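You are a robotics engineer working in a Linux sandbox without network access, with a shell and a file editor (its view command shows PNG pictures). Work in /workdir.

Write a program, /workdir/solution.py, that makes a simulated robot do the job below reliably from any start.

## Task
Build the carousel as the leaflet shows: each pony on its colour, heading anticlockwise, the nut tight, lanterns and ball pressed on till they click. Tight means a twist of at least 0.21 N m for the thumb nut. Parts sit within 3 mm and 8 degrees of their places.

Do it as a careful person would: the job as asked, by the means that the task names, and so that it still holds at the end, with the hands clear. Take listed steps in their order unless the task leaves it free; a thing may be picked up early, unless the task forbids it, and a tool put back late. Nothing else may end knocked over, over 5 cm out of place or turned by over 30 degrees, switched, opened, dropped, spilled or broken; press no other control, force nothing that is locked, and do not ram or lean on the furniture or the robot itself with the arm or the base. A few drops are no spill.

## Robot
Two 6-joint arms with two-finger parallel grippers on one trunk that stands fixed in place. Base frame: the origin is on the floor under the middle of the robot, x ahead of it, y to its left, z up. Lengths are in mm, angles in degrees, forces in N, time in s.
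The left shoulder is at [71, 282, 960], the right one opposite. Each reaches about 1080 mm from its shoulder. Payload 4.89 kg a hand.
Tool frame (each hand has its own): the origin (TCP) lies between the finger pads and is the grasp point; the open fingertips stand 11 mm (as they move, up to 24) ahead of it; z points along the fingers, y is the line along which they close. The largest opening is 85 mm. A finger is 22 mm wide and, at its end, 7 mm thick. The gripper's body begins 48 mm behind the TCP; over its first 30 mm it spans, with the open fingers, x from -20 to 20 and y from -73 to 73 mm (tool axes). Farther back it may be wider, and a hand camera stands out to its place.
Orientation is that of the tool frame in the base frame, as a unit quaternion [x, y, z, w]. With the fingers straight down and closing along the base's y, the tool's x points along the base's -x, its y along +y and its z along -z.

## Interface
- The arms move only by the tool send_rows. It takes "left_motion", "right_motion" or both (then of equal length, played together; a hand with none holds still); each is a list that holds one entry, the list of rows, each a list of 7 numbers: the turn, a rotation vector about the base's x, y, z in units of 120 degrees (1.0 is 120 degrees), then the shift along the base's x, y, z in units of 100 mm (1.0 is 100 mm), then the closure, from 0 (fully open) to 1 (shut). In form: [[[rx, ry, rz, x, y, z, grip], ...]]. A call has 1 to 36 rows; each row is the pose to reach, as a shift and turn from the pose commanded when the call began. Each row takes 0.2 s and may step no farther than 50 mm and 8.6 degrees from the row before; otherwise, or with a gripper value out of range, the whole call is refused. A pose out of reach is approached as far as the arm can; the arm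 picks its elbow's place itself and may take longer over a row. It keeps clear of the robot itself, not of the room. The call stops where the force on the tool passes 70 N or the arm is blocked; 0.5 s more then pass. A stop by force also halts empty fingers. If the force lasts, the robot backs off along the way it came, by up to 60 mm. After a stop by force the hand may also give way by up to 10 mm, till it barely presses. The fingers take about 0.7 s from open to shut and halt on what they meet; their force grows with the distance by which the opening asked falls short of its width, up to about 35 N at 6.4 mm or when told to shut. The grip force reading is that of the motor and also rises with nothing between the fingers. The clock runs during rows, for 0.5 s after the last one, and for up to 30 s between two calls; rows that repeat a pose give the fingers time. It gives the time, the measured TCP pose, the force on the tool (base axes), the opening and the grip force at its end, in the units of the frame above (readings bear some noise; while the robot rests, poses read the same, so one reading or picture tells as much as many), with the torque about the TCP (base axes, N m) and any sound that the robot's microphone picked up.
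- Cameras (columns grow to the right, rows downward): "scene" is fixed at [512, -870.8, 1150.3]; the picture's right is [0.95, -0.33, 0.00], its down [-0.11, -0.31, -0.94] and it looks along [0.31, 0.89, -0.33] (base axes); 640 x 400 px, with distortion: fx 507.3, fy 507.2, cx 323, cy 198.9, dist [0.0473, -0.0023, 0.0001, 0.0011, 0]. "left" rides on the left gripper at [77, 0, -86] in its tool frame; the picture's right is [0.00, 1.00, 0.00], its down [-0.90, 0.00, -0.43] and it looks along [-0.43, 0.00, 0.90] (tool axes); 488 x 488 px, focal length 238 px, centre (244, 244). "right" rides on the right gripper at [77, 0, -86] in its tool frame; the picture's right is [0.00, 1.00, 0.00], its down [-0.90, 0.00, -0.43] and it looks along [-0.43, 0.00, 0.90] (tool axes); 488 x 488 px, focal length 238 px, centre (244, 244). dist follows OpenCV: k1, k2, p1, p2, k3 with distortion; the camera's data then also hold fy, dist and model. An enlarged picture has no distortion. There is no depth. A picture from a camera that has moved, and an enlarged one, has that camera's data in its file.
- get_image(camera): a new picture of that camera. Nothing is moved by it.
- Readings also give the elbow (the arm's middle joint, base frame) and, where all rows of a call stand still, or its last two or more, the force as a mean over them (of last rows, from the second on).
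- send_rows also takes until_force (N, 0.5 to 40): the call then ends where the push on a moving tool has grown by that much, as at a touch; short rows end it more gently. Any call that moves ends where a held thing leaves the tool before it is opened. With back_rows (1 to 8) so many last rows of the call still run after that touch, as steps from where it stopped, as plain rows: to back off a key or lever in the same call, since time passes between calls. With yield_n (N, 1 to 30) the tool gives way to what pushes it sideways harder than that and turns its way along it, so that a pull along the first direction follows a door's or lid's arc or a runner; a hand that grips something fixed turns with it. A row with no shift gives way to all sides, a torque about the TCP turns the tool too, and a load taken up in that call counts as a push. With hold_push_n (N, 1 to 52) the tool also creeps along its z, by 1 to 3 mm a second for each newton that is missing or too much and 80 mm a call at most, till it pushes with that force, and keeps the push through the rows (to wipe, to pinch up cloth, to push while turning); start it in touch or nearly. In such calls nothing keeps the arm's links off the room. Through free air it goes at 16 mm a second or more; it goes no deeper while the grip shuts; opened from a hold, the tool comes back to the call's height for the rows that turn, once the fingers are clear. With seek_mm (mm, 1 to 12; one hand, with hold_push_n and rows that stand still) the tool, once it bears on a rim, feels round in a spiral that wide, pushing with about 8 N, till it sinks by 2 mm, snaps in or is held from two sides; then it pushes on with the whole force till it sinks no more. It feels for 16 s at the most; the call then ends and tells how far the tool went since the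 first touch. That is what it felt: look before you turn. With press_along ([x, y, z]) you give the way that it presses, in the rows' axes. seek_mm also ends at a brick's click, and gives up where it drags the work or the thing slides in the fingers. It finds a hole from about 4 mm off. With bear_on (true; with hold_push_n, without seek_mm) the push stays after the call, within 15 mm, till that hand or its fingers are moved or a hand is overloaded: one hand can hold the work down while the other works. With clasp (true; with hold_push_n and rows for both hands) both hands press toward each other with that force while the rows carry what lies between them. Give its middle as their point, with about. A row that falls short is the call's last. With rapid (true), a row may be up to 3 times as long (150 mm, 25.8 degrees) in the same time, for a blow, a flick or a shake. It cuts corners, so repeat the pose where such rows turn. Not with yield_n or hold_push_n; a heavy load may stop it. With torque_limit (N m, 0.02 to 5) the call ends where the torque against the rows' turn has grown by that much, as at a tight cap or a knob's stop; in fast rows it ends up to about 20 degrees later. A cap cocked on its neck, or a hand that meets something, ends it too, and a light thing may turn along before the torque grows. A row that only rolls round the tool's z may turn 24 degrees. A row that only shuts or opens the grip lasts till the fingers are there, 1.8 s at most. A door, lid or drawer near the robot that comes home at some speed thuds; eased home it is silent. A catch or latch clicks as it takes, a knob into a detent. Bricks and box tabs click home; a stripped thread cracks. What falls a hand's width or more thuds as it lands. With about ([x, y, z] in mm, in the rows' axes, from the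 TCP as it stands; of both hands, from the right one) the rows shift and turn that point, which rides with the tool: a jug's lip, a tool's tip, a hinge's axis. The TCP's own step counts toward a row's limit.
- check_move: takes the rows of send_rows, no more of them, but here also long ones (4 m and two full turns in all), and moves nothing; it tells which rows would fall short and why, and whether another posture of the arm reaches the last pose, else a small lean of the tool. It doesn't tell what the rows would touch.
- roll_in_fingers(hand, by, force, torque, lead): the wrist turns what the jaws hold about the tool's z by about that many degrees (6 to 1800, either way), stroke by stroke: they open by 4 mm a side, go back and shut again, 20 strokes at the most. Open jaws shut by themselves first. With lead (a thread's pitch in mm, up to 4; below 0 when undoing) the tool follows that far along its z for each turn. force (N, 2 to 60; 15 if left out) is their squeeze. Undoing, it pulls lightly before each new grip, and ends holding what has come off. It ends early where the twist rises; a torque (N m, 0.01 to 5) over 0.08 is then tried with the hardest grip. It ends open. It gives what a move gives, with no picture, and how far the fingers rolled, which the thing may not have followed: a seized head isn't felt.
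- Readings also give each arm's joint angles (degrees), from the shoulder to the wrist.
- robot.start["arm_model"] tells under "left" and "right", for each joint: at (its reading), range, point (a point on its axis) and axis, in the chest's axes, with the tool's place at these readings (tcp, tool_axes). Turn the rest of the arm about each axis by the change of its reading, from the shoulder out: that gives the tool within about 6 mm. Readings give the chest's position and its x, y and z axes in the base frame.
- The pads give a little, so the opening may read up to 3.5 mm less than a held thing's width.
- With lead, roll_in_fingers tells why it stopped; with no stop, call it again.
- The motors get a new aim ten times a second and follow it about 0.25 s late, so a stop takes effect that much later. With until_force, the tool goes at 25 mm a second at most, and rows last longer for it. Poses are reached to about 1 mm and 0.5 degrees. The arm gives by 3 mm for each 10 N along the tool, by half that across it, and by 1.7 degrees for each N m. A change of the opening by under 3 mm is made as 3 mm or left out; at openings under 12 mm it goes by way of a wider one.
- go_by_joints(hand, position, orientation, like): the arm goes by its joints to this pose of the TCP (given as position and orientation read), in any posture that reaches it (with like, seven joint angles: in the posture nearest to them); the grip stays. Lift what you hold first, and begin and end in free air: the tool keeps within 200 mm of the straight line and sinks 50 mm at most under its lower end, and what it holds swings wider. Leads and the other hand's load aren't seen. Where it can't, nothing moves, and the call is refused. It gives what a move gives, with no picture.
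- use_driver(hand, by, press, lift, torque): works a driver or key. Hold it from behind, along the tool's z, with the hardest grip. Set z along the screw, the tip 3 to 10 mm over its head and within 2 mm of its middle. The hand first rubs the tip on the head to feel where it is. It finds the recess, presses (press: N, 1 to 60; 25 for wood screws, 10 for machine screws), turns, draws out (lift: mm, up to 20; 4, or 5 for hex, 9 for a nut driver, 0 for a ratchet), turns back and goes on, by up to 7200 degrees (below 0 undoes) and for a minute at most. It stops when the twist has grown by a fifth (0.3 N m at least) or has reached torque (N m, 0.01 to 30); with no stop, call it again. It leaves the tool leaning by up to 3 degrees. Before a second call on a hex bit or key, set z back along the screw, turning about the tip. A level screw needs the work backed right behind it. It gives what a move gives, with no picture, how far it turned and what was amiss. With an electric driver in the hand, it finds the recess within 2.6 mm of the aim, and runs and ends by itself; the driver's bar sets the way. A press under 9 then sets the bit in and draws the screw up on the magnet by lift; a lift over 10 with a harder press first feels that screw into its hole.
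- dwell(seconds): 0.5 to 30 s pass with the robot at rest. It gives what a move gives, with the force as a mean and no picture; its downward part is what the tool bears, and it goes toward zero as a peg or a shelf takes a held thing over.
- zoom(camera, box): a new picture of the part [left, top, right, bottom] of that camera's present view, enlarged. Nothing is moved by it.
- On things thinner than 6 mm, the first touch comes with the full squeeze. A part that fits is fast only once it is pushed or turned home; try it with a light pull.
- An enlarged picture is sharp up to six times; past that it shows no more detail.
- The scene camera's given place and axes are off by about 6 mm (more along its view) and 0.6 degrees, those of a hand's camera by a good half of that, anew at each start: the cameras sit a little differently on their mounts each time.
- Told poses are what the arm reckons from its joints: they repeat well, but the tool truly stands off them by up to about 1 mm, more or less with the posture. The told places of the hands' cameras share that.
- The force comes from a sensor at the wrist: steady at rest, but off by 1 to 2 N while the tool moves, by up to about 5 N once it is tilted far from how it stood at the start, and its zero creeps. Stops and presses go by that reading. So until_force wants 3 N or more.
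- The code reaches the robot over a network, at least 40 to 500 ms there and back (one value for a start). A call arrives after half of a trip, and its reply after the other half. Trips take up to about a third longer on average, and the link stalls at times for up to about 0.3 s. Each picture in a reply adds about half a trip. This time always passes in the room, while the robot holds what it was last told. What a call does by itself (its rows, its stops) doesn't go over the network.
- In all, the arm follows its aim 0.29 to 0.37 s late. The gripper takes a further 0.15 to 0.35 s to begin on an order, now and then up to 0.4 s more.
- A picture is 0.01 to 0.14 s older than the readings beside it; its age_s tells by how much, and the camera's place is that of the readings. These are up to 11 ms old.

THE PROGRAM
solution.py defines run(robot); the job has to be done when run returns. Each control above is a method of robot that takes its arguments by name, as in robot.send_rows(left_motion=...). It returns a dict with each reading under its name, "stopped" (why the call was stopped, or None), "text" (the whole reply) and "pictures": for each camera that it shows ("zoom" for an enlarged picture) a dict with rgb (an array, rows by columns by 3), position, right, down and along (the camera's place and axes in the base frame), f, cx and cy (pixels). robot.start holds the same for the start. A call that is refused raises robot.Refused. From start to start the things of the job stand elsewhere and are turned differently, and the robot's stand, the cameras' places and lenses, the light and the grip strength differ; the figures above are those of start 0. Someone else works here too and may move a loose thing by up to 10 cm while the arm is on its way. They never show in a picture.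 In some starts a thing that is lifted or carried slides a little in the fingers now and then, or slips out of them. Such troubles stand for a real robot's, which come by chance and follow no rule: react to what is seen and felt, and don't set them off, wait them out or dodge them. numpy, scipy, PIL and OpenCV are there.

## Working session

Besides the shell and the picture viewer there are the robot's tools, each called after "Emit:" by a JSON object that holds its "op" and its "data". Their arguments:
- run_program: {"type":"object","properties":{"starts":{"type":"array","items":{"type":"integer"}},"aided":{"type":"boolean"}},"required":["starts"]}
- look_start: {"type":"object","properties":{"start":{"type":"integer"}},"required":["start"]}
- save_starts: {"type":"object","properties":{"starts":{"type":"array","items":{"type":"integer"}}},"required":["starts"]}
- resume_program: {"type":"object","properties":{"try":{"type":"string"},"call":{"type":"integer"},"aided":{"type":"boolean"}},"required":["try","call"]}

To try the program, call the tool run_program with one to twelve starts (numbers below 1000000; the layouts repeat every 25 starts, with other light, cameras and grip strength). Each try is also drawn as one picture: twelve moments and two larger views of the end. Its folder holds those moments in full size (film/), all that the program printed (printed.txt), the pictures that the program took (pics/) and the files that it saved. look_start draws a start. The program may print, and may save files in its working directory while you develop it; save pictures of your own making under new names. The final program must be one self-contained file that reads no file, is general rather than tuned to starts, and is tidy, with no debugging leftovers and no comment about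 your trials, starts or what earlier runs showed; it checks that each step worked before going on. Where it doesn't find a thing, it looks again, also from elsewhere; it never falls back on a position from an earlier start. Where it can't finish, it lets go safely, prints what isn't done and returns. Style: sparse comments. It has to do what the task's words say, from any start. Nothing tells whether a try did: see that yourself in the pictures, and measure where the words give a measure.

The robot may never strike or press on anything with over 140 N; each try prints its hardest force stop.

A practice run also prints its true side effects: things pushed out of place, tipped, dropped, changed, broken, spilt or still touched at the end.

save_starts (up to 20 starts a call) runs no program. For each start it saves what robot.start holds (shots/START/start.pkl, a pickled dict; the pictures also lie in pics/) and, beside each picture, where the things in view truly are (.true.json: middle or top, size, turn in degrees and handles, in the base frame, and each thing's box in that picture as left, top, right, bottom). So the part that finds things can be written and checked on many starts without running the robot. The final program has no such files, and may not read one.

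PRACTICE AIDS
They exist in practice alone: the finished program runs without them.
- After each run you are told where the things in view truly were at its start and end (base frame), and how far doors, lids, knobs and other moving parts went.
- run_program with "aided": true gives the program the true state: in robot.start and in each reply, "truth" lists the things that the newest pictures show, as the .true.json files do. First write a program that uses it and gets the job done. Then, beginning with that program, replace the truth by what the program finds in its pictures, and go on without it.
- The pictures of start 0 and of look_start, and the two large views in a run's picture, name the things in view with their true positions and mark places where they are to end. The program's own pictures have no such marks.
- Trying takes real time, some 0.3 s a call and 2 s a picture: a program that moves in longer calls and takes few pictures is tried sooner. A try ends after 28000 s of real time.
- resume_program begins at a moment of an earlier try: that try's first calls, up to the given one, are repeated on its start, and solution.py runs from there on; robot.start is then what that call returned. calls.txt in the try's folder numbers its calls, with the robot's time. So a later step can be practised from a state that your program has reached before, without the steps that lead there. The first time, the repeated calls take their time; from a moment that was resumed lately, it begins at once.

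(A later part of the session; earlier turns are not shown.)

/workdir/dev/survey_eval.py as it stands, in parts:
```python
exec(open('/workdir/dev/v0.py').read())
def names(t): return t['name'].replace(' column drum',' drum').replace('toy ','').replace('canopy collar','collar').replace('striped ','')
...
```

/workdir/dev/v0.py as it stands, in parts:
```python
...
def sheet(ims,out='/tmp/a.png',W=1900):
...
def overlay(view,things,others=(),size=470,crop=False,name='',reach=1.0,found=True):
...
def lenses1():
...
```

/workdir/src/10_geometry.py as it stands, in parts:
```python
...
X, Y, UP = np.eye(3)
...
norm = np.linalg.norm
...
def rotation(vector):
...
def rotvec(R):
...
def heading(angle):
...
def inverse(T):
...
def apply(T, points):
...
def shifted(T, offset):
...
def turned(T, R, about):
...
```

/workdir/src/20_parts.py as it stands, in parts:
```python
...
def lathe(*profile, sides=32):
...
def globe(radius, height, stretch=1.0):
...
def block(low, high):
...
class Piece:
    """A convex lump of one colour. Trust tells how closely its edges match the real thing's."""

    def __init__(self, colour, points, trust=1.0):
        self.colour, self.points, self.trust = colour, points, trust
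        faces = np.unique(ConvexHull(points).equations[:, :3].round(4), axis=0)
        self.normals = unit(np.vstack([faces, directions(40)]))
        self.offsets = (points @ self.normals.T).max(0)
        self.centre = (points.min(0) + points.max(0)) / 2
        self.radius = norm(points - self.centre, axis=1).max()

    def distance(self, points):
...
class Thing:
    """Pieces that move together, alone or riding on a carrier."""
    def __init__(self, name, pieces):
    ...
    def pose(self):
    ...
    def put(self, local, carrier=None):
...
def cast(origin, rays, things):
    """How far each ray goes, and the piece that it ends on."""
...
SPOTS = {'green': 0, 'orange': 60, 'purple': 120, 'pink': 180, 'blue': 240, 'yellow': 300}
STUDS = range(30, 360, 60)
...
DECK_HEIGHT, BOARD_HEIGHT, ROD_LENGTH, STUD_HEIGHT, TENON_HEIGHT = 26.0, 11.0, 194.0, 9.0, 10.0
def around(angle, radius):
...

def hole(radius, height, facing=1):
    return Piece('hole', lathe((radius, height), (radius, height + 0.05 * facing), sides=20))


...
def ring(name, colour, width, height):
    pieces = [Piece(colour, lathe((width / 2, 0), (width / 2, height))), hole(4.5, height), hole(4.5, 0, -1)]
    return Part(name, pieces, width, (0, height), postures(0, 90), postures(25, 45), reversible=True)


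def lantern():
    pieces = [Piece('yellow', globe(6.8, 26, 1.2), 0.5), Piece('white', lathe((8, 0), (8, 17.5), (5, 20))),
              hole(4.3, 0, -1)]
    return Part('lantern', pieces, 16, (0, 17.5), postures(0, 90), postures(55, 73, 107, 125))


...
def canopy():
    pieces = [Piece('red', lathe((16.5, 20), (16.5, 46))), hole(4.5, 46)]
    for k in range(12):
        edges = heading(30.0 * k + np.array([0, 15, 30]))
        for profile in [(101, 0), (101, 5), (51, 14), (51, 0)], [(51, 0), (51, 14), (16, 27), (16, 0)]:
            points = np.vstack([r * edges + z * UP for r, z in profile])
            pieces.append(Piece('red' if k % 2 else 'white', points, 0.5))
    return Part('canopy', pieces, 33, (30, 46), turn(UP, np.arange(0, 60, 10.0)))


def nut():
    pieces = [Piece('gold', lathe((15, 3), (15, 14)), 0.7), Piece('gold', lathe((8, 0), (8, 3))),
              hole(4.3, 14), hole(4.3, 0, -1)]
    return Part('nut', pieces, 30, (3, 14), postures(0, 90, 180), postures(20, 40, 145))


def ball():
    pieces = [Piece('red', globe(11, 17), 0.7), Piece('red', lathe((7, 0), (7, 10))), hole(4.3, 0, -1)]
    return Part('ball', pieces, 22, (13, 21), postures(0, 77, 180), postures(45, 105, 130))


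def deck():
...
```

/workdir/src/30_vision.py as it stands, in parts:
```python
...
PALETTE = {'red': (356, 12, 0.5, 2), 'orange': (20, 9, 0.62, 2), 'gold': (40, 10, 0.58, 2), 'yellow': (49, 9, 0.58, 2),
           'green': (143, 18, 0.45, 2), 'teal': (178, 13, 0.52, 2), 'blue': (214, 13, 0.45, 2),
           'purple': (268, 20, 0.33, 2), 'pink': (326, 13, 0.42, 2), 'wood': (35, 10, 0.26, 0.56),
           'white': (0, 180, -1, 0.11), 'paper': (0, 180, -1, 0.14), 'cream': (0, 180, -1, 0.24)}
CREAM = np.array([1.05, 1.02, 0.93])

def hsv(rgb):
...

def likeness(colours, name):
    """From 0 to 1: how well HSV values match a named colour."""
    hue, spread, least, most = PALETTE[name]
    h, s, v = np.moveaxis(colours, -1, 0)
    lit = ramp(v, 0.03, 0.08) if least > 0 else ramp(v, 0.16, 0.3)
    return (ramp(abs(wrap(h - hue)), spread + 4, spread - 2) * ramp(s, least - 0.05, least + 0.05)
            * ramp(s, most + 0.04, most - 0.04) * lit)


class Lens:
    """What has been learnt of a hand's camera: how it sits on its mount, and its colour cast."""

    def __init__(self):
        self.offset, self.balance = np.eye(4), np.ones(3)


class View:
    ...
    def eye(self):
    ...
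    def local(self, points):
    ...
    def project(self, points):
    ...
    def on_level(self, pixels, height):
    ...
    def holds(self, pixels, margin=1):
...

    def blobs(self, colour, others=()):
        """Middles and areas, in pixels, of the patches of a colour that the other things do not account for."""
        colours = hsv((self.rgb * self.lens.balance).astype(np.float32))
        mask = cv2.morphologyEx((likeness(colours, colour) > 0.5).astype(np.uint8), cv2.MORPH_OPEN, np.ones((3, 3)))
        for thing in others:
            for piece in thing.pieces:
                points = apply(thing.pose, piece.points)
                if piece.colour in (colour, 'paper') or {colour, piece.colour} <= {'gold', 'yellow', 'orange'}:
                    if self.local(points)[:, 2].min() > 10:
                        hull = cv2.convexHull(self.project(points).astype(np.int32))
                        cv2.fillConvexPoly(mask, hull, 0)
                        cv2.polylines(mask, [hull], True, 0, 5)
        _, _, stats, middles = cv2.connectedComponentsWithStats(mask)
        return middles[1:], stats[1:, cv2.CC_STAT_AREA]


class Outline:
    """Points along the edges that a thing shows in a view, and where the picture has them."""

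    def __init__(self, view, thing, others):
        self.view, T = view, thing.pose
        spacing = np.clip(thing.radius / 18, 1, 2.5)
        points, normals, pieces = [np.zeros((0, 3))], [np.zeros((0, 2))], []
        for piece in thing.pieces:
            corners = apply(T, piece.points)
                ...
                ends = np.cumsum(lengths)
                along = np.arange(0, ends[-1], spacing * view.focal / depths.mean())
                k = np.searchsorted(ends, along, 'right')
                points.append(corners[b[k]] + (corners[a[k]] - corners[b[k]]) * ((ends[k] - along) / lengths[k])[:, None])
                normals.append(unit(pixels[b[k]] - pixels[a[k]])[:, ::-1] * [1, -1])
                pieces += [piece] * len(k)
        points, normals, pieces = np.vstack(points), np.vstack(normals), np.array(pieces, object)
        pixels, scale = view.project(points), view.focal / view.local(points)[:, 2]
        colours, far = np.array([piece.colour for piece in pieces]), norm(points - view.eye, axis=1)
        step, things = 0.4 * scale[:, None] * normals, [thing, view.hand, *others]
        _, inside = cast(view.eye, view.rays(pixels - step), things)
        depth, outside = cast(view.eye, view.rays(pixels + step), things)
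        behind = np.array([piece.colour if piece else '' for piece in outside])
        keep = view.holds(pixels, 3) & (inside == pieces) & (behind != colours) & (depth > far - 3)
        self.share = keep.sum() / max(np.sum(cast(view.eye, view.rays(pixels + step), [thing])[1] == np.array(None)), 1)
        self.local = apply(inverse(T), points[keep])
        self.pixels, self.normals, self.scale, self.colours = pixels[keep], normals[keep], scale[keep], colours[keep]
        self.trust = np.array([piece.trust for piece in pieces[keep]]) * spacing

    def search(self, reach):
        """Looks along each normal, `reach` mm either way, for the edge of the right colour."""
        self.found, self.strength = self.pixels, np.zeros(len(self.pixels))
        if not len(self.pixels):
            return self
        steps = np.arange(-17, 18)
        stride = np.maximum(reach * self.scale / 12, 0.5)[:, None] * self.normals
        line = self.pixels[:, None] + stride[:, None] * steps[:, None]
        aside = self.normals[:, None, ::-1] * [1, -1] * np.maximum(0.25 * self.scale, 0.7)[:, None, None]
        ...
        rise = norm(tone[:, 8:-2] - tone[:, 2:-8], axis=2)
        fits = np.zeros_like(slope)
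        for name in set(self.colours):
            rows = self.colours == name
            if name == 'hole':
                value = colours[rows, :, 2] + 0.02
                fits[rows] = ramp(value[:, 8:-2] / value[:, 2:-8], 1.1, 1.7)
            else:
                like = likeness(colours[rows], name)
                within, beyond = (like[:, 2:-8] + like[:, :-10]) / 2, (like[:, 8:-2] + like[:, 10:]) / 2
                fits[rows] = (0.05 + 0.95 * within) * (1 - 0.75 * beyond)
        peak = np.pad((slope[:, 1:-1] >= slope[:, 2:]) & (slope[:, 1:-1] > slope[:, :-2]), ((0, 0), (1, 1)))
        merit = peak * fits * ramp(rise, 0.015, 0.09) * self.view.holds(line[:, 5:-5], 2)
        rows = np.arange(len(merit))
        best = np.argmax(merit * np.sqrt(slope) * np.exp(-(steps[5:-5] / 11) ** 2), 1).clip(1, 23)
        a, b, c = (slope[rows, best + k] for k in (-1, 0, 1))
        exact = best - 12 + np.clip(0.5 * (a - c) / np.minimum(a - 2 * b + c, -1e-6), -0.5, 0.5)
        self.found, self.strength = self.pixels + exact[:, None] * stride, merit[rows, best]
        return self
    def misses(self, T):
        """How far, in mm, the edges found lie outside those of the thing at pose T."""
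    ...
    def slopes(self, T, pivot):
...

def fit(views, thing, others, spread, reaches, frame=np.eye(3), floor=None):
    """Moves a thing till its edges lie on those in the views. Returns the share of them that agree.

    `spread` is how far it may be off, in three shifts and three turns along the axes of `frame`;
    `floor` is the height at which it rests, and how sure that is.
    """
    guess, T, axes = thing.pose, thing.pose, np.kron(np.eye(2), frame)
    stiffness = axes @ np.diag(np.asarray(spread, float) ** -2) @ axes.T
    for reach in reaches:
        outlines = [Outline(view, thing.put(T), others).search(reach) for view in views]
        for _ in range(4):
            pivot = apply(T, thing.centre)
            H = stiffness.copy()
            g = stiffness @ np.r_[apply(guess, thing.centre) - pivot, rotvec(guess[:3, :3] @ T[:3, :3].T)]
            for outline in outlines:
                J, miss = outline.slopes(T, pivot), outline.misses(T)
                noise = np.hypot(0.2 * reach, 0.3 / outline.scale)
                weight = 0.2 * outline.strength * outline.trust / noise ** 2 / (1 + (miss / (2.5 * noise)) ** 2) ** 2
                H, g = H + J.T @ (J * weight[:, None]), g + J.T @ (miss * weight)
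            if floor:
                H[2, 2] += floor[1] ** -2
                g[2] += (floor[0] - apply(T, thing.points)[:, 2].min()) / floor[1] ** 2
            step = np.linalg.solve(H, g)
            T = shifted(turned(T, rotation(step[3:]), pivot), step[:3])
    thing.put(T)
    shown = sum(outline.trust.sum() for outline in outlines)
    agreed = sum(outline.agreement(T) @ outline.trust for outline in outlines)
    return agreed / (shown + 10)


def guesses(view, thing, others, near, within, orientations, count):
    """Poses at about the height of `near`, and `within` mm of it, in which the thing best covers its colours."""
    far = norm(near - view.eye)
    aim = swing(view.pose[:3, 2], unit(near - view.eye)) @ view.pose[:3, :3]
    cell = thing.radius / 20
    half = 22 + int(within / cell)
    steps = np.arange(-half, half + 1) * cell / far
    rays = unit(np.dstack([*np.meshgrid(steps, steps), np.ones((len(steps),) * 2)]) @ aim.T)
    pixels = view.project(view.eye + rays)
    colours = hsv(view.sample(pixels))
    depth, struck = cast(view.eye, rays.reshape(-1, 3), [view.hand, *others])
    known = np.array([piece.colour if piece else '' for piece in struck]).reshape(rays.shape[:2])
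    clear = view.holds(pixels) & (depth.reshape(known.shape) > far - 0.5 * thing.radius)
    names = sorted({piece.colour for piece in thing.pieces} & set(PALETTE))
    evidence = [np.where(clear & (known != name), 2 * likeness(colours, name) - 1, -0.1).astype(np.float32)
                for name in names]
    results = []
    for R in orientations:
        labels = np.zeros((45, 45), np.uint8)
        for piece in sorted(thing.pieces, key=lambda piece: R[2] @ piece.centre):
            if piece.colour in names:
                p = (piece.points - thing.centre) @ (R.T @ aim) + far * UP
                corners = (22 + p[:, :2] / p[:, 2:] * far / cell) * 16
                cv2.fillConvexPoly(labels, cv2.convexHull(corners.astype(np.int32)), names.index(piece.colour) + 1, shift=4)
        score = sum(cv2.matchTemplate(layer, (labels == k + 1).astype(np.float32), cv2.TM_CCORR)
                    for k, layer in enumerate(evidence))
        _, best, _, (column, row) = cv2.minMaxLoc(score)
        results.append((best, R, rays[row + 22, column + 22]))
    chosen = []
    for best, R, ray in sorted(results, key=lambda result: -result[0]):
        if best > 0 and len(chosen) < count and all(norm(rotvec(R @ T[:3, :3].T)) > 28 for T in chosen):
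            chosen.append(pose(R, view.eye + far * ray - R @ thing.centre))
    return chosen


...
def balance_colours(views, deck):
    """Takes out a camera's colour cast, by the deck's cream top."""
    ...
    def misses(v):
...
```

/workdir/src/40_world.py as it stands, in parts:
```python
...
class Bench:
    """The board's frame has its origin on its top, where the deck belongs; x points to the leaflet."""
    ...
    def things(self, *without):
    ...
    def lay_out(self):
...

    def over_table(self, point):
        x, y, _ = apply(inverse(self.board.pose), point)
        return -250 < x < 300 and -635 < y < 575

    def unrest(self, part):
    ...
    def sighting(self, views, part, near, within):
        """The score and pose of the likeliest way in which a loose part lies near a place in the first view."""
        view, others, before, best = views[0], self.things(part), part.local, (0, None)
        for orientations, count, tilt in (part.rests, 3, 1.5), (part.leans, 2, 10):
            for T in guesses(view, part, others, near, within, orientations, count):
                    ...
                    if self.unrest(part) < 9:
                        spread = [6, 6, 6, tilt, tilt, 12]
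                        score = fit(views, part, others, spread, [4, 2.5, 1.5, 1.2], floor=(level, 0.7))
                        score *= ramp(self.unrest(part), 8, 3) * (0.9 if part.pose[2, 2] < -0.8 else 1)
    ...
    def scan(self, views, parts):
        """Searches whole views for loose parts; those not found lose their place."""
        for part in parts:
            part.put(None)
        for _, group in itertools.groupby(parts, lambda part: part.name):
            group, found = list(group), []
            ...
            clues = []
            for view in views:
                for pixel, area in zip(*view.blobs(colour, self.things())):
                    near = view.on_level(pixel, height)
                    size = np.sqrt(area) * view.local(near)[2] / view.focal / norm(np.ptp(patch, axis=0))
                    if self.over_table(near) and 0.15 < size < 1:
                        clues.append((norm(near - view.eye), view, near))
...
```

View /tmp/a.png

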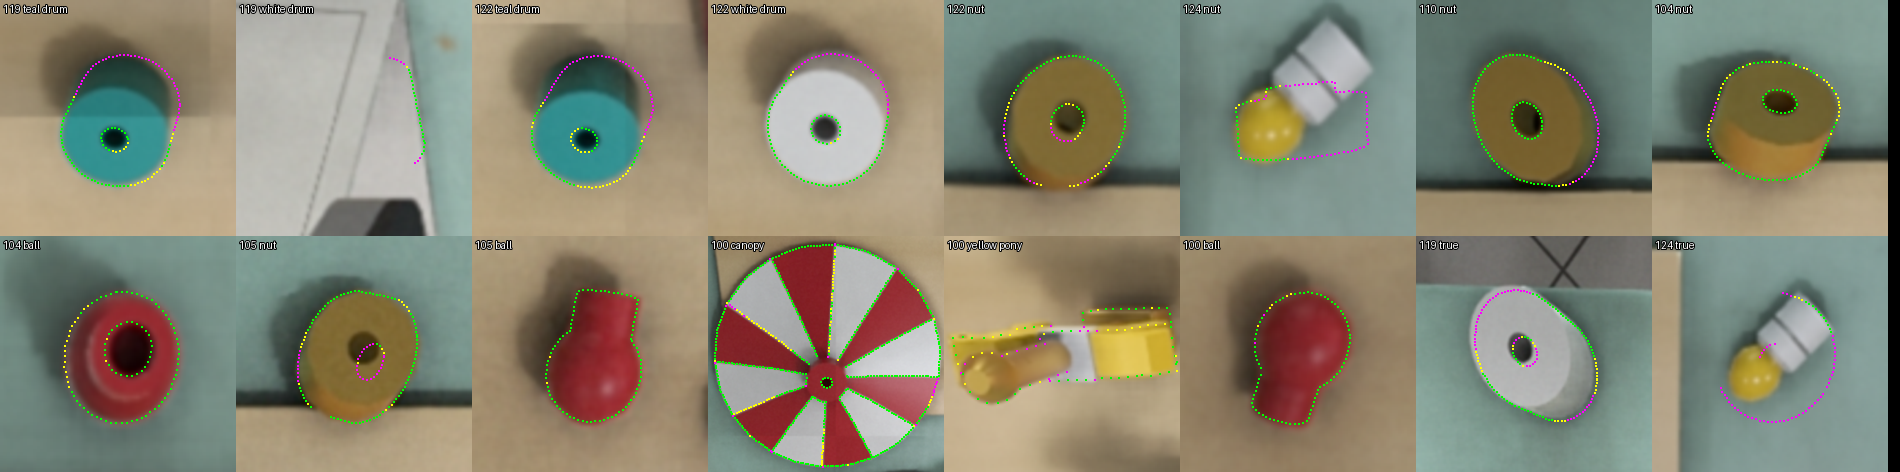

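```bash
cd /workdir && python3 - <<'E'
s=open('src/20_parts.py').read()
s=s.replace('''    def __init__(self, colour, points, trust=1.0):
        self.colour, self.points, self.trust = colour, points, trust
''','''    def __init__(self, colour, points, trust=1.0, face=False):
        self.colour, self.points, self.trust, self.face = colour, points, trust, face
''')
s=s.replace('''def hole(radius, height, facing=1):
    return Piece('hole', lathe((radius, height), (radius, height + 0.05 * facing), sides=20))
''','''def end_face(colour, radius, bore, height, facing):
    """A flat end with its hole. Its rim shows even against its own colour, by the shading."""
    return [Piece(colour, lathe((radius, height), (radius, height + 0.03 * facing)), face=True),
            Piece('hole', lathe((bore, height), (bore, height + 0.06 * facing), sides=20), 1.5)]
''')
s=s.replace("[Piece(colour, lathe((width / 2, 0), (width / 2, height))), hole(4.5, height), hole(4.5, 0, -1)]","[Piece(colour, lathe((width / 2, 0), (width / 2, height)), 0.5),\n              *end_face(colour, width / 2, 4.5, height, 1), *end_face(colour, width / 2, 4.5, 0, -1)]")
s=s.replace("(5, 20))),\n              hole(4.3, 0, -1)]","(5, 20))),\n              *end_face('white', 8, 4.3, 0, -1)]")
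s=s.replace("(16.5, 46))), hole(4.5, 46)]","(16.5, 46))), *end_face('red', 16.5, 4.5, 46, 1)]")
s=s.replace("[Piece('gold', lathe((15, 3), (15, 14)), 0.7), Piece('gold', lathe((8, 0), (8, 3))),\n              hole(4.3, 14), hole(4.3, 0, -1)]","[Piece('gold', lathe((14.8, 3), (14.8, 14)), 0.5), Piece('gold', lathe((8, 0), (8, 3)), 0.5),\n              *end_face('gold', 14.8, 4.3, 14, 1), *end_face('gold', 8, 4.3, 0, -1)]")
s=s.replace("lathe((7, 0), (7, 10))), hole(4.3, 0, -1)]","lathe((7, 0), (7, 10))), *end_face('red', 7, 4.3, 0, -1)]")
open('src/20_parts.py','w').write(s)
s=open('src/30_vision.py').read()
a=s.index("PALETTE"); b=s.index("CREAM")
s=s[:a]+'''PALETTE = {'red': (357, 10, 0.45, 2), 'orange': (20, 7, 0.55, 2), 'gold': (41, 14, 0.53, 2), 'yellow': (47, 8, 0.52, 2),
           'green': (138, 18, 0.37, 2), 'teal': (175, 16, 0.4, 2), 'blue': (215, 8, 0.4, 2),
           'purple': (272, 24, 0.27, 2), 'pink': (328, 12, 0.38, 2), 'wood': (36, 10, 0.22, 0.5),
           'white': (0, 180, -1, 0.085), 'paper': (0, 180, -1, 0.13), 'cream': (0, 180, -1, 0.2)}
'''+s[b:]
a=s.index("    def blobs"); b=s.index("class Outline")
s=s[:a]+'''    @cached_property
    def colours(self):
        return hsv((self.rgb * self.lens.balance).astype(np.float32))

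    def blobs(self, colour, others=(), region=True):
        """Middles and areas, in pixels, of the patches of a colour that the other things do not account for."""
        mask = ((likeness(self.colours, colour) > 0.5) & region).astype(np.uint8)
        for thing in others:
            for piece in thing.pieces:
                if piece.colour in (colour, 'paper') or {colour, piece.colour} in LOOKALIKES:
                    points = apply(thing.pose, piece.points)
                    if self.local(points)[:, 2].min() > 10:
                        hull = cv2.convexHull(self.project(points).astype(np.int32))
                        cv2.fillConvexPoly(mask, hull, 0)
                        cv2.polylines(mask, [hull], True, 0, 5)
        _, _, stats, middles = cv2.connectedComponentsWithStats(cv2.morphologyEx(mask, cv2.MORPH_OPEN, np.ones((3, 3))))
        return middles[1:], stats[1:, cv2.CC_STAT_AREA]


'''+s[b:]
s=s.replace("CREAM = np","LOOKALIKES = [{'gold', 'yellow'}, {'white', 'cream'}, {'white', 'paper'}, {'white', ''}]\nCREAM = np")
a=s.index("        colours, far = "); b=s.index("    def search")
s=s[:a]+'''        colours, far = np.array([piece.colour for piece in pieces]), norm(points - view.eye, axis=1)
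        trust, face = spacing * np.array([piece.trust for piece in pieces]), np.array([p.face for p in pieces], bool)
        step = 0.4 * scale[:, None] * normals
        rays = view.rays(np.vstack([pixels - step, pixels + step]))
        own, blocking = cast(view.eye, rays, [thing]), cast(view.eye, rays, [view.hand, *others])
        (inside, outside), (_, depth) = np.split(own[1], 2), np.split(own[0], 2)
        behind = np.split(colours_of(np.where(own[0] < blocking[0], own[1], blocking[1])), 2)[1]
        shown = (inside == pieces) & (depth > far - 3) & (face | (colours_of(outside) != colours))
        keep = shown & view.holds(pixels, 3) & (np.minimum(*np.split(blocking[0], 2)) > far - 3)
        keep &= face | (behind != colours)
        self.whole, self.trust, self.crease = trust[shown].sum(), trust[keep], (behind == colours)[keep]
        self.local = apply(inverse(T), points[keep])
        self.pixels, self.normals, self.scale, self.colours = pixels[keep], normals[keep], scale[keep], colours[keep]

'''+s[b:]
s=s.replace("(1 - 0.75 * beyond)","(1 - 0.75 * beyond * ~self.crease[rows, None])")
s=s.replace("    shown = sum(outline.trust.sum() for outline in outlines)\n","    shown = max(sum(outline.trust.sum() for outline in outlines), least * outlines[0].whole)\n")
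s=s.replace("frame=np.eye(3), floor=None):","frame=np.eye(3), floor=None, least=0.0):")
s=s.replace("    `floor` is the height at which it rests, and how sure that is.\n","    `floor` is the height at which it rests, and how sure that is; `least` is the share of it that should show.\n")
s=s.replace("    known = np.array([piece.colour if piece else '' for piece in struck]).reshape(rays.shape[:2])\n","    known = colours_of(struck).reshape(rays.shape[:2])\n")
a=s.index("    evidence = ["); b=s.index("    results = []")
s=s[:a]+'''    evidence = []
    for name in names:
        alike = np.isin(known, [name, *(other for pair in LOOKALIKES if name in pair for other in pair)])
        signs = np.minimum(2 * likeness(colours, name) - 1, np.where(alike, 0.15, 1))
        evidence.append(np.where(clear, signs, -0.1).astype(np.float32))
'''+s[b:]
s=s.replace("class Lens:",'''def colours_of(pieces):
    return np.array([piece.colour if piece else '' for piece in pieces], str)


class Lens:''')
s=s.replace("colours, far = np.array([piece.colour for piece in pieces]), norm","colours, far = colours_of(pieces), norm")
open('src/30_vision.py','w').write(s)
s=open('src/40_world.py').read()
s=s.replace("floor=(level, 0.7))","floor=(level, 0.7), least=0.7)")
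s=s.replace('''    def over_table(self, point):
        x, y, _ = apply(inverse(self.board.pose), point)
        return -250 < x < 300 and -635 < y < 575
''','''    def table_in(self, view):
        """Marks the pixels of a view that look down on the table."""
        steps = np.arange(2, len(view.rgb), 4.0)
        points = view.on_level(np.dstack(np.meshgrid(steps, steps)), self.board.pose[2, 3] - BOARD_HEIGHT)
        x, y, _ = np.moveaxis(apply(inverse(self.board.pose), points), -1, 0)
        return np.kron((x > -228) & (x < 330) & (y > -615) & (y < 555), np.ones((4, 4), bool))
''')
s=s.replace("view.blobs(colour, self.things())","view.blobs(colour, self.things(), table)").replace("            for view in views:\n                for pixel","            for view, table in zip(views, tables):\n                for pixel").replace("if self.over_table(near) and 0.15","if 0.15")
s=s.replace("        for part in parts:\n            part.put(None)\n","        tables = [self.table_in(view) for view in views]\n        for part in parts:\n            part.put(None)\n")
open('src/40_world.py','w').write(s)
E
export OMP_NUM_THREADS=1 OPENBLAS_NUM_THREADS=1; python3 -m cProfile -s tottime dev/survey_eval.py 119 | head -24 | cut -c1-150 & python3 dev/survey_eval.py 122 124 > /tmp/o2; wait; cat /tmp/o2
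```

```text
119 18s board [-1.  0.] leaf [178. -37.] -4 low lantern0.42 | MISSING [] !white drum [-1.  0.  4.] tilt 0/0 !canopy [-3.  1.  5.] tilt 0/0 nut 3
         4915877 function calls (4877391 primitive calls) in 18.816 seconds

   Ordered by: internal time

   ncalls  tottime  percall  cumtime  percall filename:lineno(function)
    15749    6.403    0.000    6.403    0.000 {matchTemplate}
    47216    1.805    0.000    3.022    0.000 20_parts.py:35(entry)
   181206    1.587    0.000    1.587    0.000 {method 'reduce' of 'numpy.ufunc' objects}
     2564    0.700    0.000    0.700    0.000 10_geometry.py:59(wrap)
     3074    0.679    0.000    4.508    0.001 20_parts.py:77(cast)
      230    0.580    0.003    9.836    0.043 30_vision.py:208(guesses)
    76638    0.528    0.000    0.528    0.000 20_parts.py:81(passing)
     1422    0.371    0.000    4.103    0.003 30_vision.py:98(__init__)
     1422    0.340    0.000    1.417    0.001 30_vision.py:132(search)
    37230    0.287    0.000    0.287    0.000 {built-in method numpy.array}
    12601    0.263    0.000    0.364    0.000 10_geometry.py:90(ramp)
    63908    0.220    0.000    0.233    0.000 10_geometry.py:74(apply)
     4424    0.214    0.000    0.214    0.000 {remap}
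    56131    0.205    0.000    0.205    0.000 {convexHull}
      174    0.157    0.001    6.758    0.039 30_vision.py:178(fit)
    16978    0.139    0.000    0.219    0.000 30_vision.py:56(project)
     4424    0.129    0.000    0.368    0.000 30_vision.py:71(sample)
     4496    0.124    0.000    0.342    0.000 30_vision.py:25(colours_of)
122 17s board [-0. -1.] leaf [194.  51.] -3 low  | MISSING [] !canopy [-1. -0.  4.] tilt 1/0 nut 18
124 16s board [-1.  1.] leaf [198. -11.] 4 low  | MISSING [] nut 1
```

```bash
cd /workdir && rm -f /tmp/a.png; python3 - <<'E'
s=open('src/30_vision.py').read()
s=s.replace("cell = thing.radius / 20","cell = thing.radius / 16").replace("half = 22 +","half = 18 +").replace("np.zeros((45, 45)","np.zeros((37, 37)").replace("(22 + p[","(18 + p[").replace("rays[row + 22, column + 22]","rays[row + 18, column + 18]")
s=s.replace("        results.append((best, R, rays[row + 18, column + 18]))","        if best > 0.1 * np.count_nonzero(labels):\n            results.append((best, R, rays[row + 18, column + 18]))")
s=s.replace("if best > 0 and len(chosen)","if len(chosen)").replace("for best, R, ray in sorted(results","for _, R, ray in sorted(results")
open('src/30_vision.py','w').write(s)
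E
cat >> dev/v0.py <<'E'
def start1():
    D=pickle.load(open('/workdir/runs/007_start1/geo.pkl','rb')); L=lenses1()
    VS={k:[View(x[1],L[x[0]],85) for x in v] for k,v in D.items()}
    dk=deck().put(pose(p=[810,40,777]))
    for h in L:
        vs=[v for v in VS['deck'] if v.lens is L[h]]
        if vs: balance_colours(vs,dk)
    return VS,L,dk
def resmap(views,thing,others=(),key=None,reach=1.2,each=False):
    out={}
    for v in views:
        T0=thing.pose
        if each: fit([v],thing,others,[1,1,1,.5,.5,.5],[1.5,1,.7])
        o=Outline(v,thing,others).search(reach); m=o.misses(thing.pose)
        for c,l,x,s in zip(o.colours,o.local,m,o.strength):
            if s>.4: out.setdefault((str(c),*key(l)),[]).append(x)
        thing.put(T0)
    return ' '.join(f"{k}:{len(x)} {np.median(x):+.2f}" for k,x in sorted(out.items()) if len(x)>7)
E
cat > /tmp/t.py <<'E'
exec(open('/workdir/dev/v0.py').read())
VS,L,dk=start1(); b=Bench(); b.deck=dk; b.lay_out(); b.leaflet.put(None)
print({h:L[h].balance for h in L},{k:len(v) for k,v in VS.items()})
ims=[]
VS['canopy']=VS['canopy'][:2]+VS['hub'][1:]+VS['canopy'][2:]
VS['pony']+=VS['ponyfoot']
rz=lambda l:(round(float(np.hypot(*l[:2]))/2)*2,round(float(l[2])/4)*4)
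for key,th,z in [('nut',b.nut,758),('ball',b.ball,751),('collar',b.collar,756),('canopy',b.canopy,774),('lantern',b.lanterns[0],759),('wdrum',b.drums[1],754),('pony',b.ponies[-1],803)]:
    vs=VS[key]; p=vs[0].on_level(np.array([244.,244]),z)
    q,T=b.sighting(vs,th,p,30); th.put(T); fit(vs,th,[],[3,3,3,3,3,3],[1.5,1,.7]); T=th.pose
    print(key,round(q,2),'mid',th.middle,'axis',T[:3,2],'low',apply(T,th.points)[:,2].min().round(2)); print('   ',resmap(vs,th,key=rz if key not in('canopy','pony') else lambda l:(round(float(np.hypot(*l[:2]))/25)*25,round(float(l[2])/14)*14)))
    if key not in('collar','wdrum'): ims+=[overlay(v,[th],crop=1.1,name=key,size=380) for v in vs[:3]]
    th.put(None)
sheet(ims)
E
python3 /tmp/t.py
```

```text
{'left': array([0.98, 1.  , 1.03]), 'right': array([0.99, 1.  , 1.01])} {'deck': 14, 'decklow': 2, 'rodtop': 2, 'stud': 2, 'tenon': 2, 'deckedge': 2, 'pony': 3, 'ponyfoot': 3, 'lantern': 5, 'drum': 3, 'wdrum': 3, 'nut': 3, 'collar': 3, 'ball': 3, 'canopy': 3, 'hub': 3, 'grip0': 4, 'tip0': 4, 'own': 4, 'grip90': 4, 'tip90': 4}
nut 0.86 mid [ 684.19 -252.53  757.82] axis [-0. -0.  1.] low 750.74
    ('gold', 14, 4):124 -0.31 ('gold', 14, 8):13 +0.14 ('gold', 14, 12):59 +0.10 ('gold', 14, 16):183 +0.03 ('hole', 4, 12):17 -0.11 ('hole', 4, 16):53 -0.08
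ball 0.59 mid [ 622.79 -286.47  750.48] axis [-0.47 -0.88  0.06] low 739.68
    ('red', 6, 0):53 +0.13 ('red', 8, 4):9 +0.26 ('red', 8, 8):8 +0.13 ('red', 8, 24):13 +0.71 ('red', 10, 12):26 -0.20 ('red', 10, 16):29 -0.02 ('red', 10, 20):30 +0.08
collar 0.88 mid [ 665.83 -328.68  756.  ] axis [-0. -0.  1.] low 750.92
    ('blue', 12, 0):68 +0.02 ('blue', 12, 8):101 +0.02 ('blue', 12, 12):108 +0.04 ('hole', 4, 8):37 -0.13 ('hole', 4, 12):37 -0.01
canopy 0.57 mid [ 852.35 -260.63  775.62] axis [-0.02 -0.01  1.  ] low 750.5
    ('hole', 0, 42):42 -0.33 ('red', 25, 14):47 -0.24 ('red', 25, 28):133 -0.32 ('red', 25, 42):144 +0.15 ('red', 50, 14):199 -0.15 ('red', 75, 14):151 +0.03 ('red', 100, 0):410 +0.13 ('red', 100, 14):17 +0.07 ('white', 25, 14):54 +0.27 ('white', 25, 28):127 +0.22 ('white', 50, 14):234 +0.39 ('white', 75, 14):166 +0.72 ('white', 100, 0):357 +0.55 ('white', 100, 14):14 +0.86
lantern 0.36 mid [750.23 209.62 759.3 ] axis [0.96 0.29 0.01] low 751.06
    ('hole', 4, 0):18 +0.00 ('yellow', 6, 28):9 +0.53
wdrum 0.81 mid [600.98 -94.34 753.91] axis [-0.01 -0.    1.  ] low 739.71
    ('hole', 4, 28):58 -0.02 ('white', 18, 0):65 +0.37 ('white', 18, 12):8 +0.08 ('white', 18, 16):11 +0.12 ('white', 18, 20):13 +0.15 ('white', 18, 28):227 +0.11Traceback (most recent call last):
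  File "/tmp/t.py", line 10, in <module>
    q,T=b.sighting(vs,th,p,30); th.put(T); fit(vs,th,[],[3,3,3,3,3,3],[1.5,1,.7]); T=th.pose
                                           ~~~^^^^^^^^^^^^^^^^^^^^^^^^^^^^^^^^^^^
  File "/workdir/src/30_vision.py", line 187, in fit
    outlines = [Outline(view, thing.put(T), others).search(reach) for view in views]
                ~~~~~~~^^^^^^^^^^^^^^^^^^^^^^^^^^^^
  File "/workdir/src/30_vision.py", line 103, in __init__
    corners = apply(T, piece.points)
  File "/workdir/src/10_geometry.py", line 75, in apply
    return np.asarray(points, float) @ T[:3, :3].T + T[:3, 3]
                                       ~^^^^^^^^
TypeError: 'NoneType' object is not subscriptable
```

View /tmp/a.png

```text
The path /tmp/a.png does not exist. Please provide a valid path.
```

```bash
cd /workdir && sed -i "s/p=vs\[0\].on_level(np.array(\[244.,244\]),z)/p=vs[0].on_level(np.array([244.,244]),z) if key!='pony' else np.array([830.,235,803])/; s/    q,T=b.sighting(vs,th,p,30); th.put(T)/    q,T=b.sighting(vs,th,p,30); T=pose(turn(UP,-90.),[830,235,751]) if T is None else T; th.put(T)/; s/for v in vs\[:3\]\]/for v in vs[:(3 if key in('ball','canopy') else 1 if key=='nut' else 4)]]/" /tmp/t.py && python3 /tmp/t.py | tail -2
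```

```text
pony 0 mid [831.98 233.66 804.62] axis [-0.01  0.03  1.  ] low 752.32
    ('gold', 25, 14):8 -0.26 ('yellow', 25, 28):8 +0.04 ('yellow', 25, 42):14 +0.26 ('yellow', 25, 56):12 +0.26
```

View /tmp/a.png

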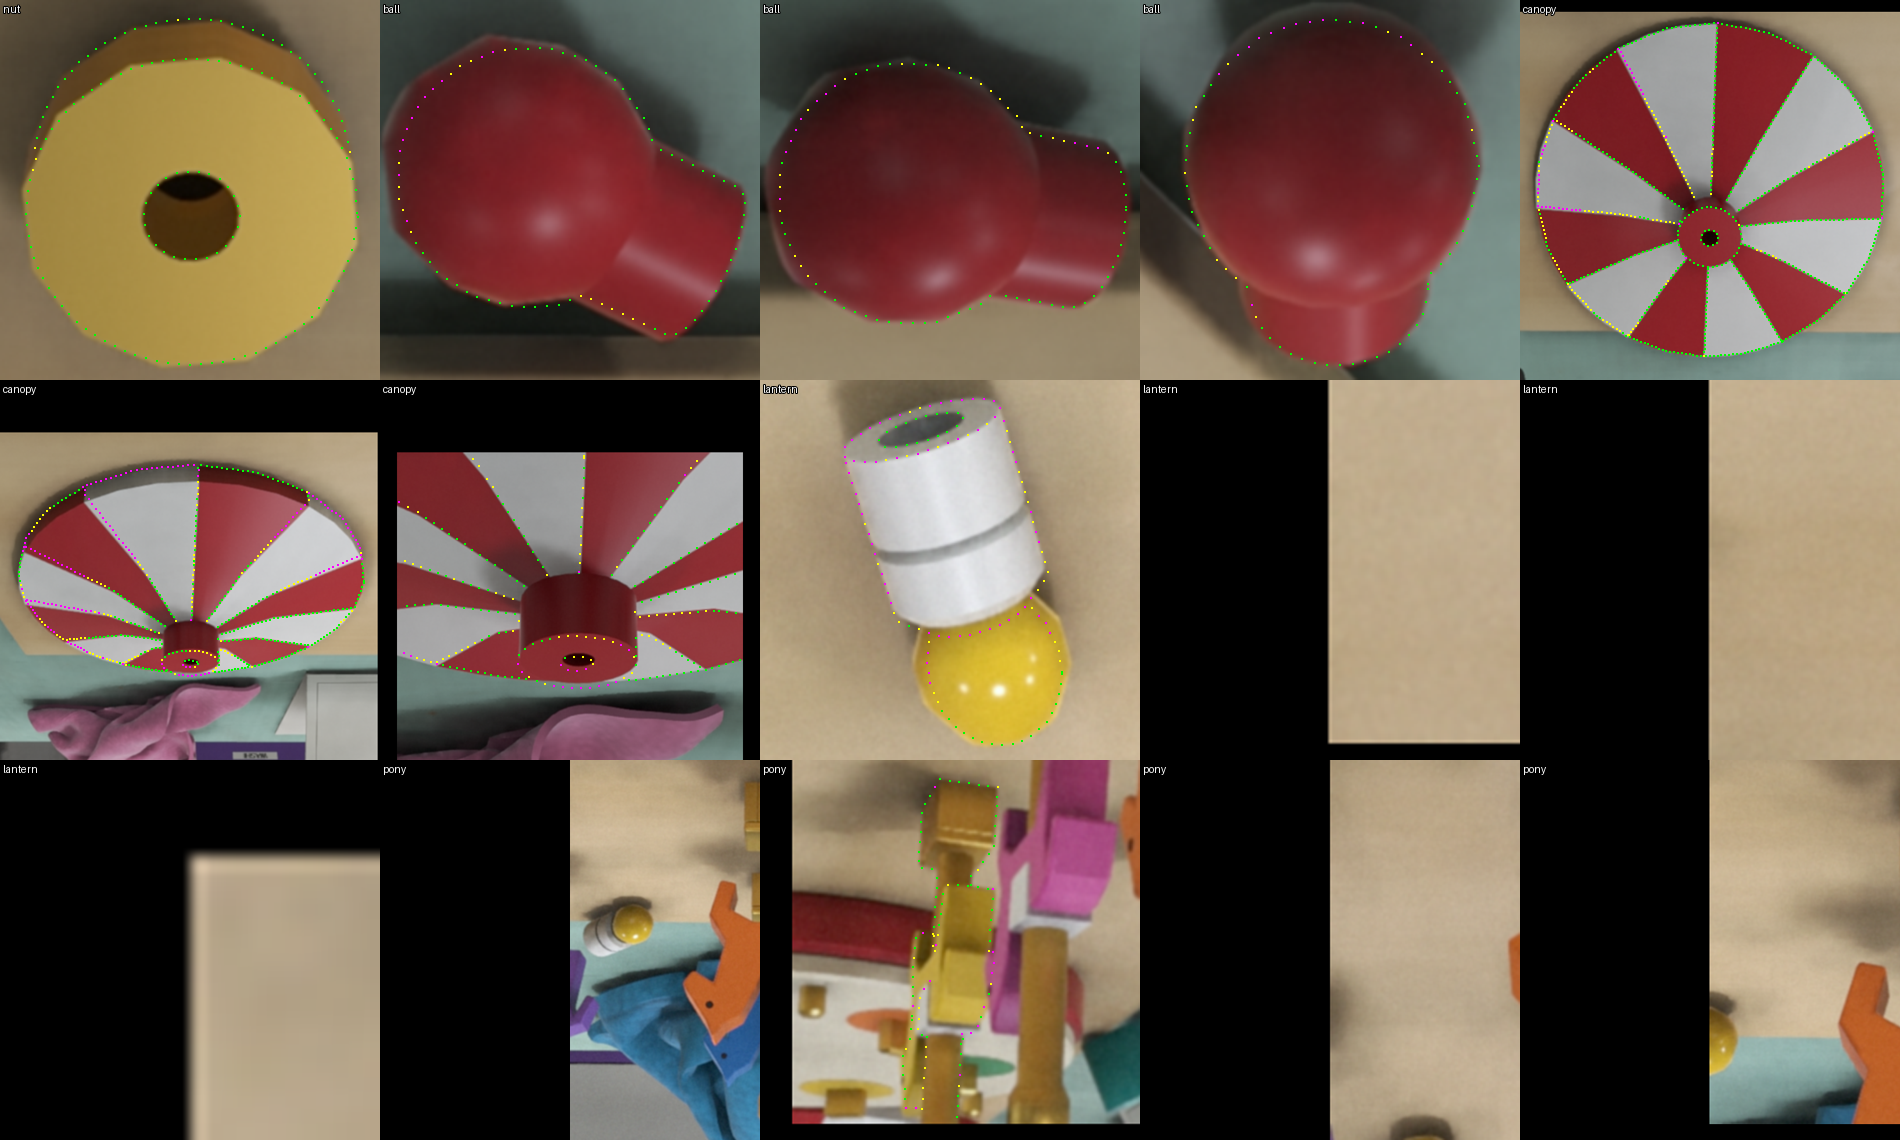

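```bash
cd /workdir && rm -f /tmp/a.png; python3 - <<'E'
s=open('src/30_vision.py').read()
s=s.replace('''def likeness(colours, name):
    """From 0 to 1: how well HSV values match a named colour."""
    hue, spread, least, most = PALETTE[name]
''','''def likeness(colours, name, slack=0.0):
    """From 0 to 1: how well HSV values match a named colour."""
    hue, spread, least, most = np.add(PALETTE[name], [0, 30 * slack, -0.6 * slack, slack])
''')
s=s.replace('''                like = likeness(colours[rows], name)
                within, beyond = (like[:, 2:-8] + like[:, :-10]) / 2, (like[:, 8:-2] + like[:, 10:]) / 2
''','''                like, about = likeness(colours[rows], name), likeness(colours[rows], name, 0.12)
                within, beyond = (about[:, 2:-8] + about[:, :-10]) / 2, (like[:, 8:-2] + like[:, 10:]) / 2
''')
open('src/30_vision.py','w').write(s)
E
cat >> dev/v0.py <<'E'
def shapefit(make,p0,groups,others=lambda:[],iters=4,each=0.0,sig=1.0,reach=(1.5,1.2,1,.8,.8,.8)):
    """groups: list of (views,T). Fits shape params; pose per group (+ small freedom per view)."""
    p=np.array(p0,float); Ts=[[T for v in vs] for vs,T in groups]; GT=[T for _,T in groups]
    for it in range(iters):
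        th=make(*p); n=len(p); ths=[make(*(p+0.1*np.eye(n)[k])) for k in range(n)]
        nv=sum(len(vs) for vs,_ in groups); N=n+6*len(groups)+6*nv; H=np.zeros((N,N)); g=np.zeros(N); iv=0; ms=[]
        H[:n,:n]+=np.eye(n)/sig**2; g[:n]+=(np.array(p0)-p)/sig**2
        for gi,(vs,_) in enumerate(groups):
            a=n+6*gi; H[a:a+6,a:a+6]+=np.eye(6)*0.05
            for vi,v in enumerate(vs):
                T=Ts[gi][vi]; th.put(T); o=Outline(v,th,others()).search(reach[it]); m=o.misses(T); piv=apply(T,th.centre); b_=n+6*len(groups)+6*iv; iv+=1
                W=np.diag(np.r_[[each+1e-3]*3,[each*.3+1e-3]*3]**-2); H[b_:b_+6,b_:b_+6]+=W
                g[b_:b_+6]+=W@np.r_[apply(GT[gi],th.centre)-piv,rotvec(GT[gi][:3,:3]@T[:3,:3].T)]
                if not len(m): continue
                Jp=o.slopes(T,piv); J=np.zeros((len(m),N)); J[:,a:a+6]=Jp; J[:,b_:b_+6]=Jp
                # nearest vertices carry the shape derivative
                d=np.zeros((len(m),n,3)); P=th.points; dP=np.stack([(t.points-P)/0.1 for t in ths],1); k0=0; best=np.full(len(m),9.)
                for pc in th.pieces:
                    Q=pc.points; px=v.project(apply(T,Q)); ok=(o.colours==pc.colour)&(abs(pc.distance(o.local))<0.02)
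                    if ok.any():
                        h=cv2.convexHull(px.astype(np.float32),returnPoints=False)[:,0]; A,B=Q[h],Q[np.roll(h,-1)]; X_=o.local[ok]
                        t=np.clip(((X_[:,None]-A)*(B-A)).sum(-1)/np.maximum(((B-A)**2).sum(-1),1e-9),0,1); e=norm(X_[:,None]-A-t[...,None]*(B-A),axis=2); j=e.argmin(1); r=np.arange(len(j))
                        dd=dP[k0+h[j]]*(1-t[r,j])[:,None,None]+dP[k0+np.roll(h,-1)[j]]*t[r,j][:,None,None]; idx=np.flatnonzero(ok); up=e[r,j]<best[idx]; d[idx[up]]=dd[up]; best[idx[up]]=e[r,j][up]
                    k0+=len(Q)
                J[:,:n]=np.einsum('ij,ikj->ik',Jp[:,:3]@T[:3,:3],d)
                w=o.strength*o.trust/0.2**2/(1+(m/(0.4*reach[it]))**2)**2*.3; H+=J.T@(J*w[:,None]); g+=J.T@(m*w); ms+=list(m[o.strength>.4])
        x=np.linalg.solve(H,g); p=p+x[:n]; iv=0
        for gi,(vs,_) in enumerate(groups):
            s=x[n+6*gi:n+6*gi+6]; mv=lambda T,s: shifted(turned(T,rotation(s[3:]),apply(T,th.centre)),s[:3]); GT[gi]=mv(GT[gi],s)
            for vi in range(len(vs)): b_=n+6*len(groups)+6*iv; iv+=1; Ts[gi][vi]=mv(Ts[gi][vi],s+x[b_:b_+6])
    print('p',p,'sd',np.sqrt(np.diag(np.linalg.inv(H))[:n]),'mad',round(np.median(np.abs(ms)),3),len(ms),[ (T[:3,3].round(1),T[:3,2].round(3)) for T in GT])
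    return make(*p),Ts
E
cat > /tmp/t.py <<'E'
exec(open('/workdir/dev/v0.py').read())
VS,L,dk=start1(); b=Bench(); b.deck=dk; b.lay_out(); b.leaflet.put(None); ims=[]
def find(vs,th,z):
    q,T=b.sighting(vs,th,vs[0].on_level(np.array([244.,244]),z),30); return T
def mk_can(R,z1,r2,z2,z3,rh,zh,rb):
    pieces=[Piece('red', lathe((rh, 20), (rh, zh))), *end_face('red', rh, rb, zh, 1)]
    for k in range(12):
        edges = heading(30.0 * k + np.array([0, 15, 30]))
        for profile in [(R, 0), (R, z1), (r2, z2), (r2, 0)], [(r2, 0), (r2, z2), (16, z3), (16, 0)]:
            pieces.append(Piece('red' if k % 2 else 'white', np.vstack([r * edges + z * UP for r, z in profile]), 0.5))
    return Thing('c',pieces)
vs=VS['canopy']+VS['hub']; T=find(vs,b.canopy,774)
th,Ts=shapefit(mk_can,[101,5,51,14,27,16.5,46,4.5],[(vs,T)],iters=6,each=.5,sig=3,reach=(3,2,1.5,1,1,1)); ims+=[overlay(vs[k],[th.put(Ts[0][k])],crop=1.,size=470) for k in (1,4)]
def mk_ball(r,zc,rs,st): return Thing('b',[Piece('red', globe(r, zc,st), 0.7), Piece('red', lathe((rs, 0), (rs, 10))), *end_face('red', rs, 4.3, 0, -1)])
vs=VS['ball']; th,Ts=shapefit(mk_ball,[11,18,7,1],[(vs,find(vs,b.ball,751))],iters=5,each=.4); ims+=[overlay(vs[0],[th.put(Ts[0][0])],crop=1.1,size=470)]
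def mk_lan(r,zc,st,rb,z1,r2,z2,rh): return Thing('l',[Piece('yellow', globe(r, zc, st), 0.5), Piece('white', lathe((rb, 0), (rb, z1), (r2, z2))),*end_face('white', rb, rh, 0, -1)])
G=[]
for v in VS['lantern']:
    T=find([v],b.lanterns[0],759); print(T[:3,3] if T is not None else None)
    if T is not None: G.append(([v],T))
G=[G[0],([g[0][0] for g in G[1:]],G[1][1])] if norm(G[1][1][:3,3]-G[-1][1][:3,3])<5 else G
th,Ts=shapefit(mk_lan,[7.5,26,1.05,8,17.5,5,20,4.3],G,iters=5,each=.4); ims+=[overlay(G[-1][0][k],[th.put(Ts[-1][k])],crop=1.1,size=470) for k in (0,-1)]
def mk_deck(R,rs,Rt,ta,tb,th_,Rs,sr,sh,ch,rt,zt,rb,zb):
    pieces = [Piece(colour, apply(around(angle, R), lathe((rs, 0), (rs, 0.2)))) for colour, angle in SPOTS.items()]
    pieces += [Piece('gold', apply(around(angle, Rt), block([-ta, -tb, 0], [ta, tb, th_])), 0.7) for angle in SPOTS.values()]
    stud = lathe((sr, 0), (sr, sh - ch), (sr-ch, sh), sides=16)
    pieces += [Piece('gold', apply(around(angle, Rs), stud)) for angle in STUDS]
    pieces += [Piece('cream', lathe((rt, zt), (rt, 0), sides=48), 0.15),Piece('red', lathe((rb, -26), (rb, zb), (rb-2, zt), sides=48), 0.15),Piece('steel', lathe((4, 0), (4, ROD_LENGTH), sides=12), 0)]
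    return Thing('d',pieces)
vs=VS['deck']+VS['decklow']+VS['stud']+VS['tenon']+VS['deckedge']; dk.put(pose(p=[810,40,777]))
th,Ts=shapefit(mk_deck,[66,18,66,3.5,7,10,92,4,9,1.2,102,-6,105,-8],[(vs,dk.pose)],iters=6,each=.5,reach=(2.5,2,1.5,1.2,1,1)); ims+=[overlay(vs[k],[th.put(Ts[0][k])],size=470) for k in (14,16,20)]
sheet(ims)
E
python3 /tmp/t.py
```

```text
p [101.01   8.79  51.06  15.69  27.95  16.5   45.92   4.24] sd [0.18 0.15 0.2  0.13 0.14 0.04 0.14 0.04] mad 0.217 2471 [(array([ 852.7, -260.6,  751. ]), array([-0.,  0.,  1.]))]
p [10.98 17.77  7.45  1.06] sd [0.07 0.17 0.08 0.02] mad 0.114 237 [(array([ 629.7, -274.4,  749. ]), array([-0.49, -0.86,  0.1 ]))]
[733.96 204.62 758.81]
[713.04 355.39 759.02]
[713.48 355.6  759.11]
[712.46 355.19 759.07]
[714.37 354.78 759.28]
p [ 7.81 25.18  1.14  7.94 16.9   5.21 18.93  4.24] sd [0.07 0.14 0.03 0.05 0.22 0.7  0.37 0.17] mad 0.061 461 [(array([733.9, 204.6, 759. ]), array([0.96, 0.29, 0.  ])), (array([713.1, 355.6, 759.4]), array([-0.69,  0.72,  0.01]))]
p [ 66.41  17.85  66.4    2.86   6.81  10.35  91.58   3.88   8.68   0.77 101.91  -6.35 105.03  -7.19] sd [0.05 0.01 0.05 0.02 0.03 0.03 0.07 0.01 0.2  0.21 0.08 0.22 0.08 0.3 ] mad 0.149 12097 [(array([809.9,  40.3, 777.3]), array([0., 0., 1.]))]
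```

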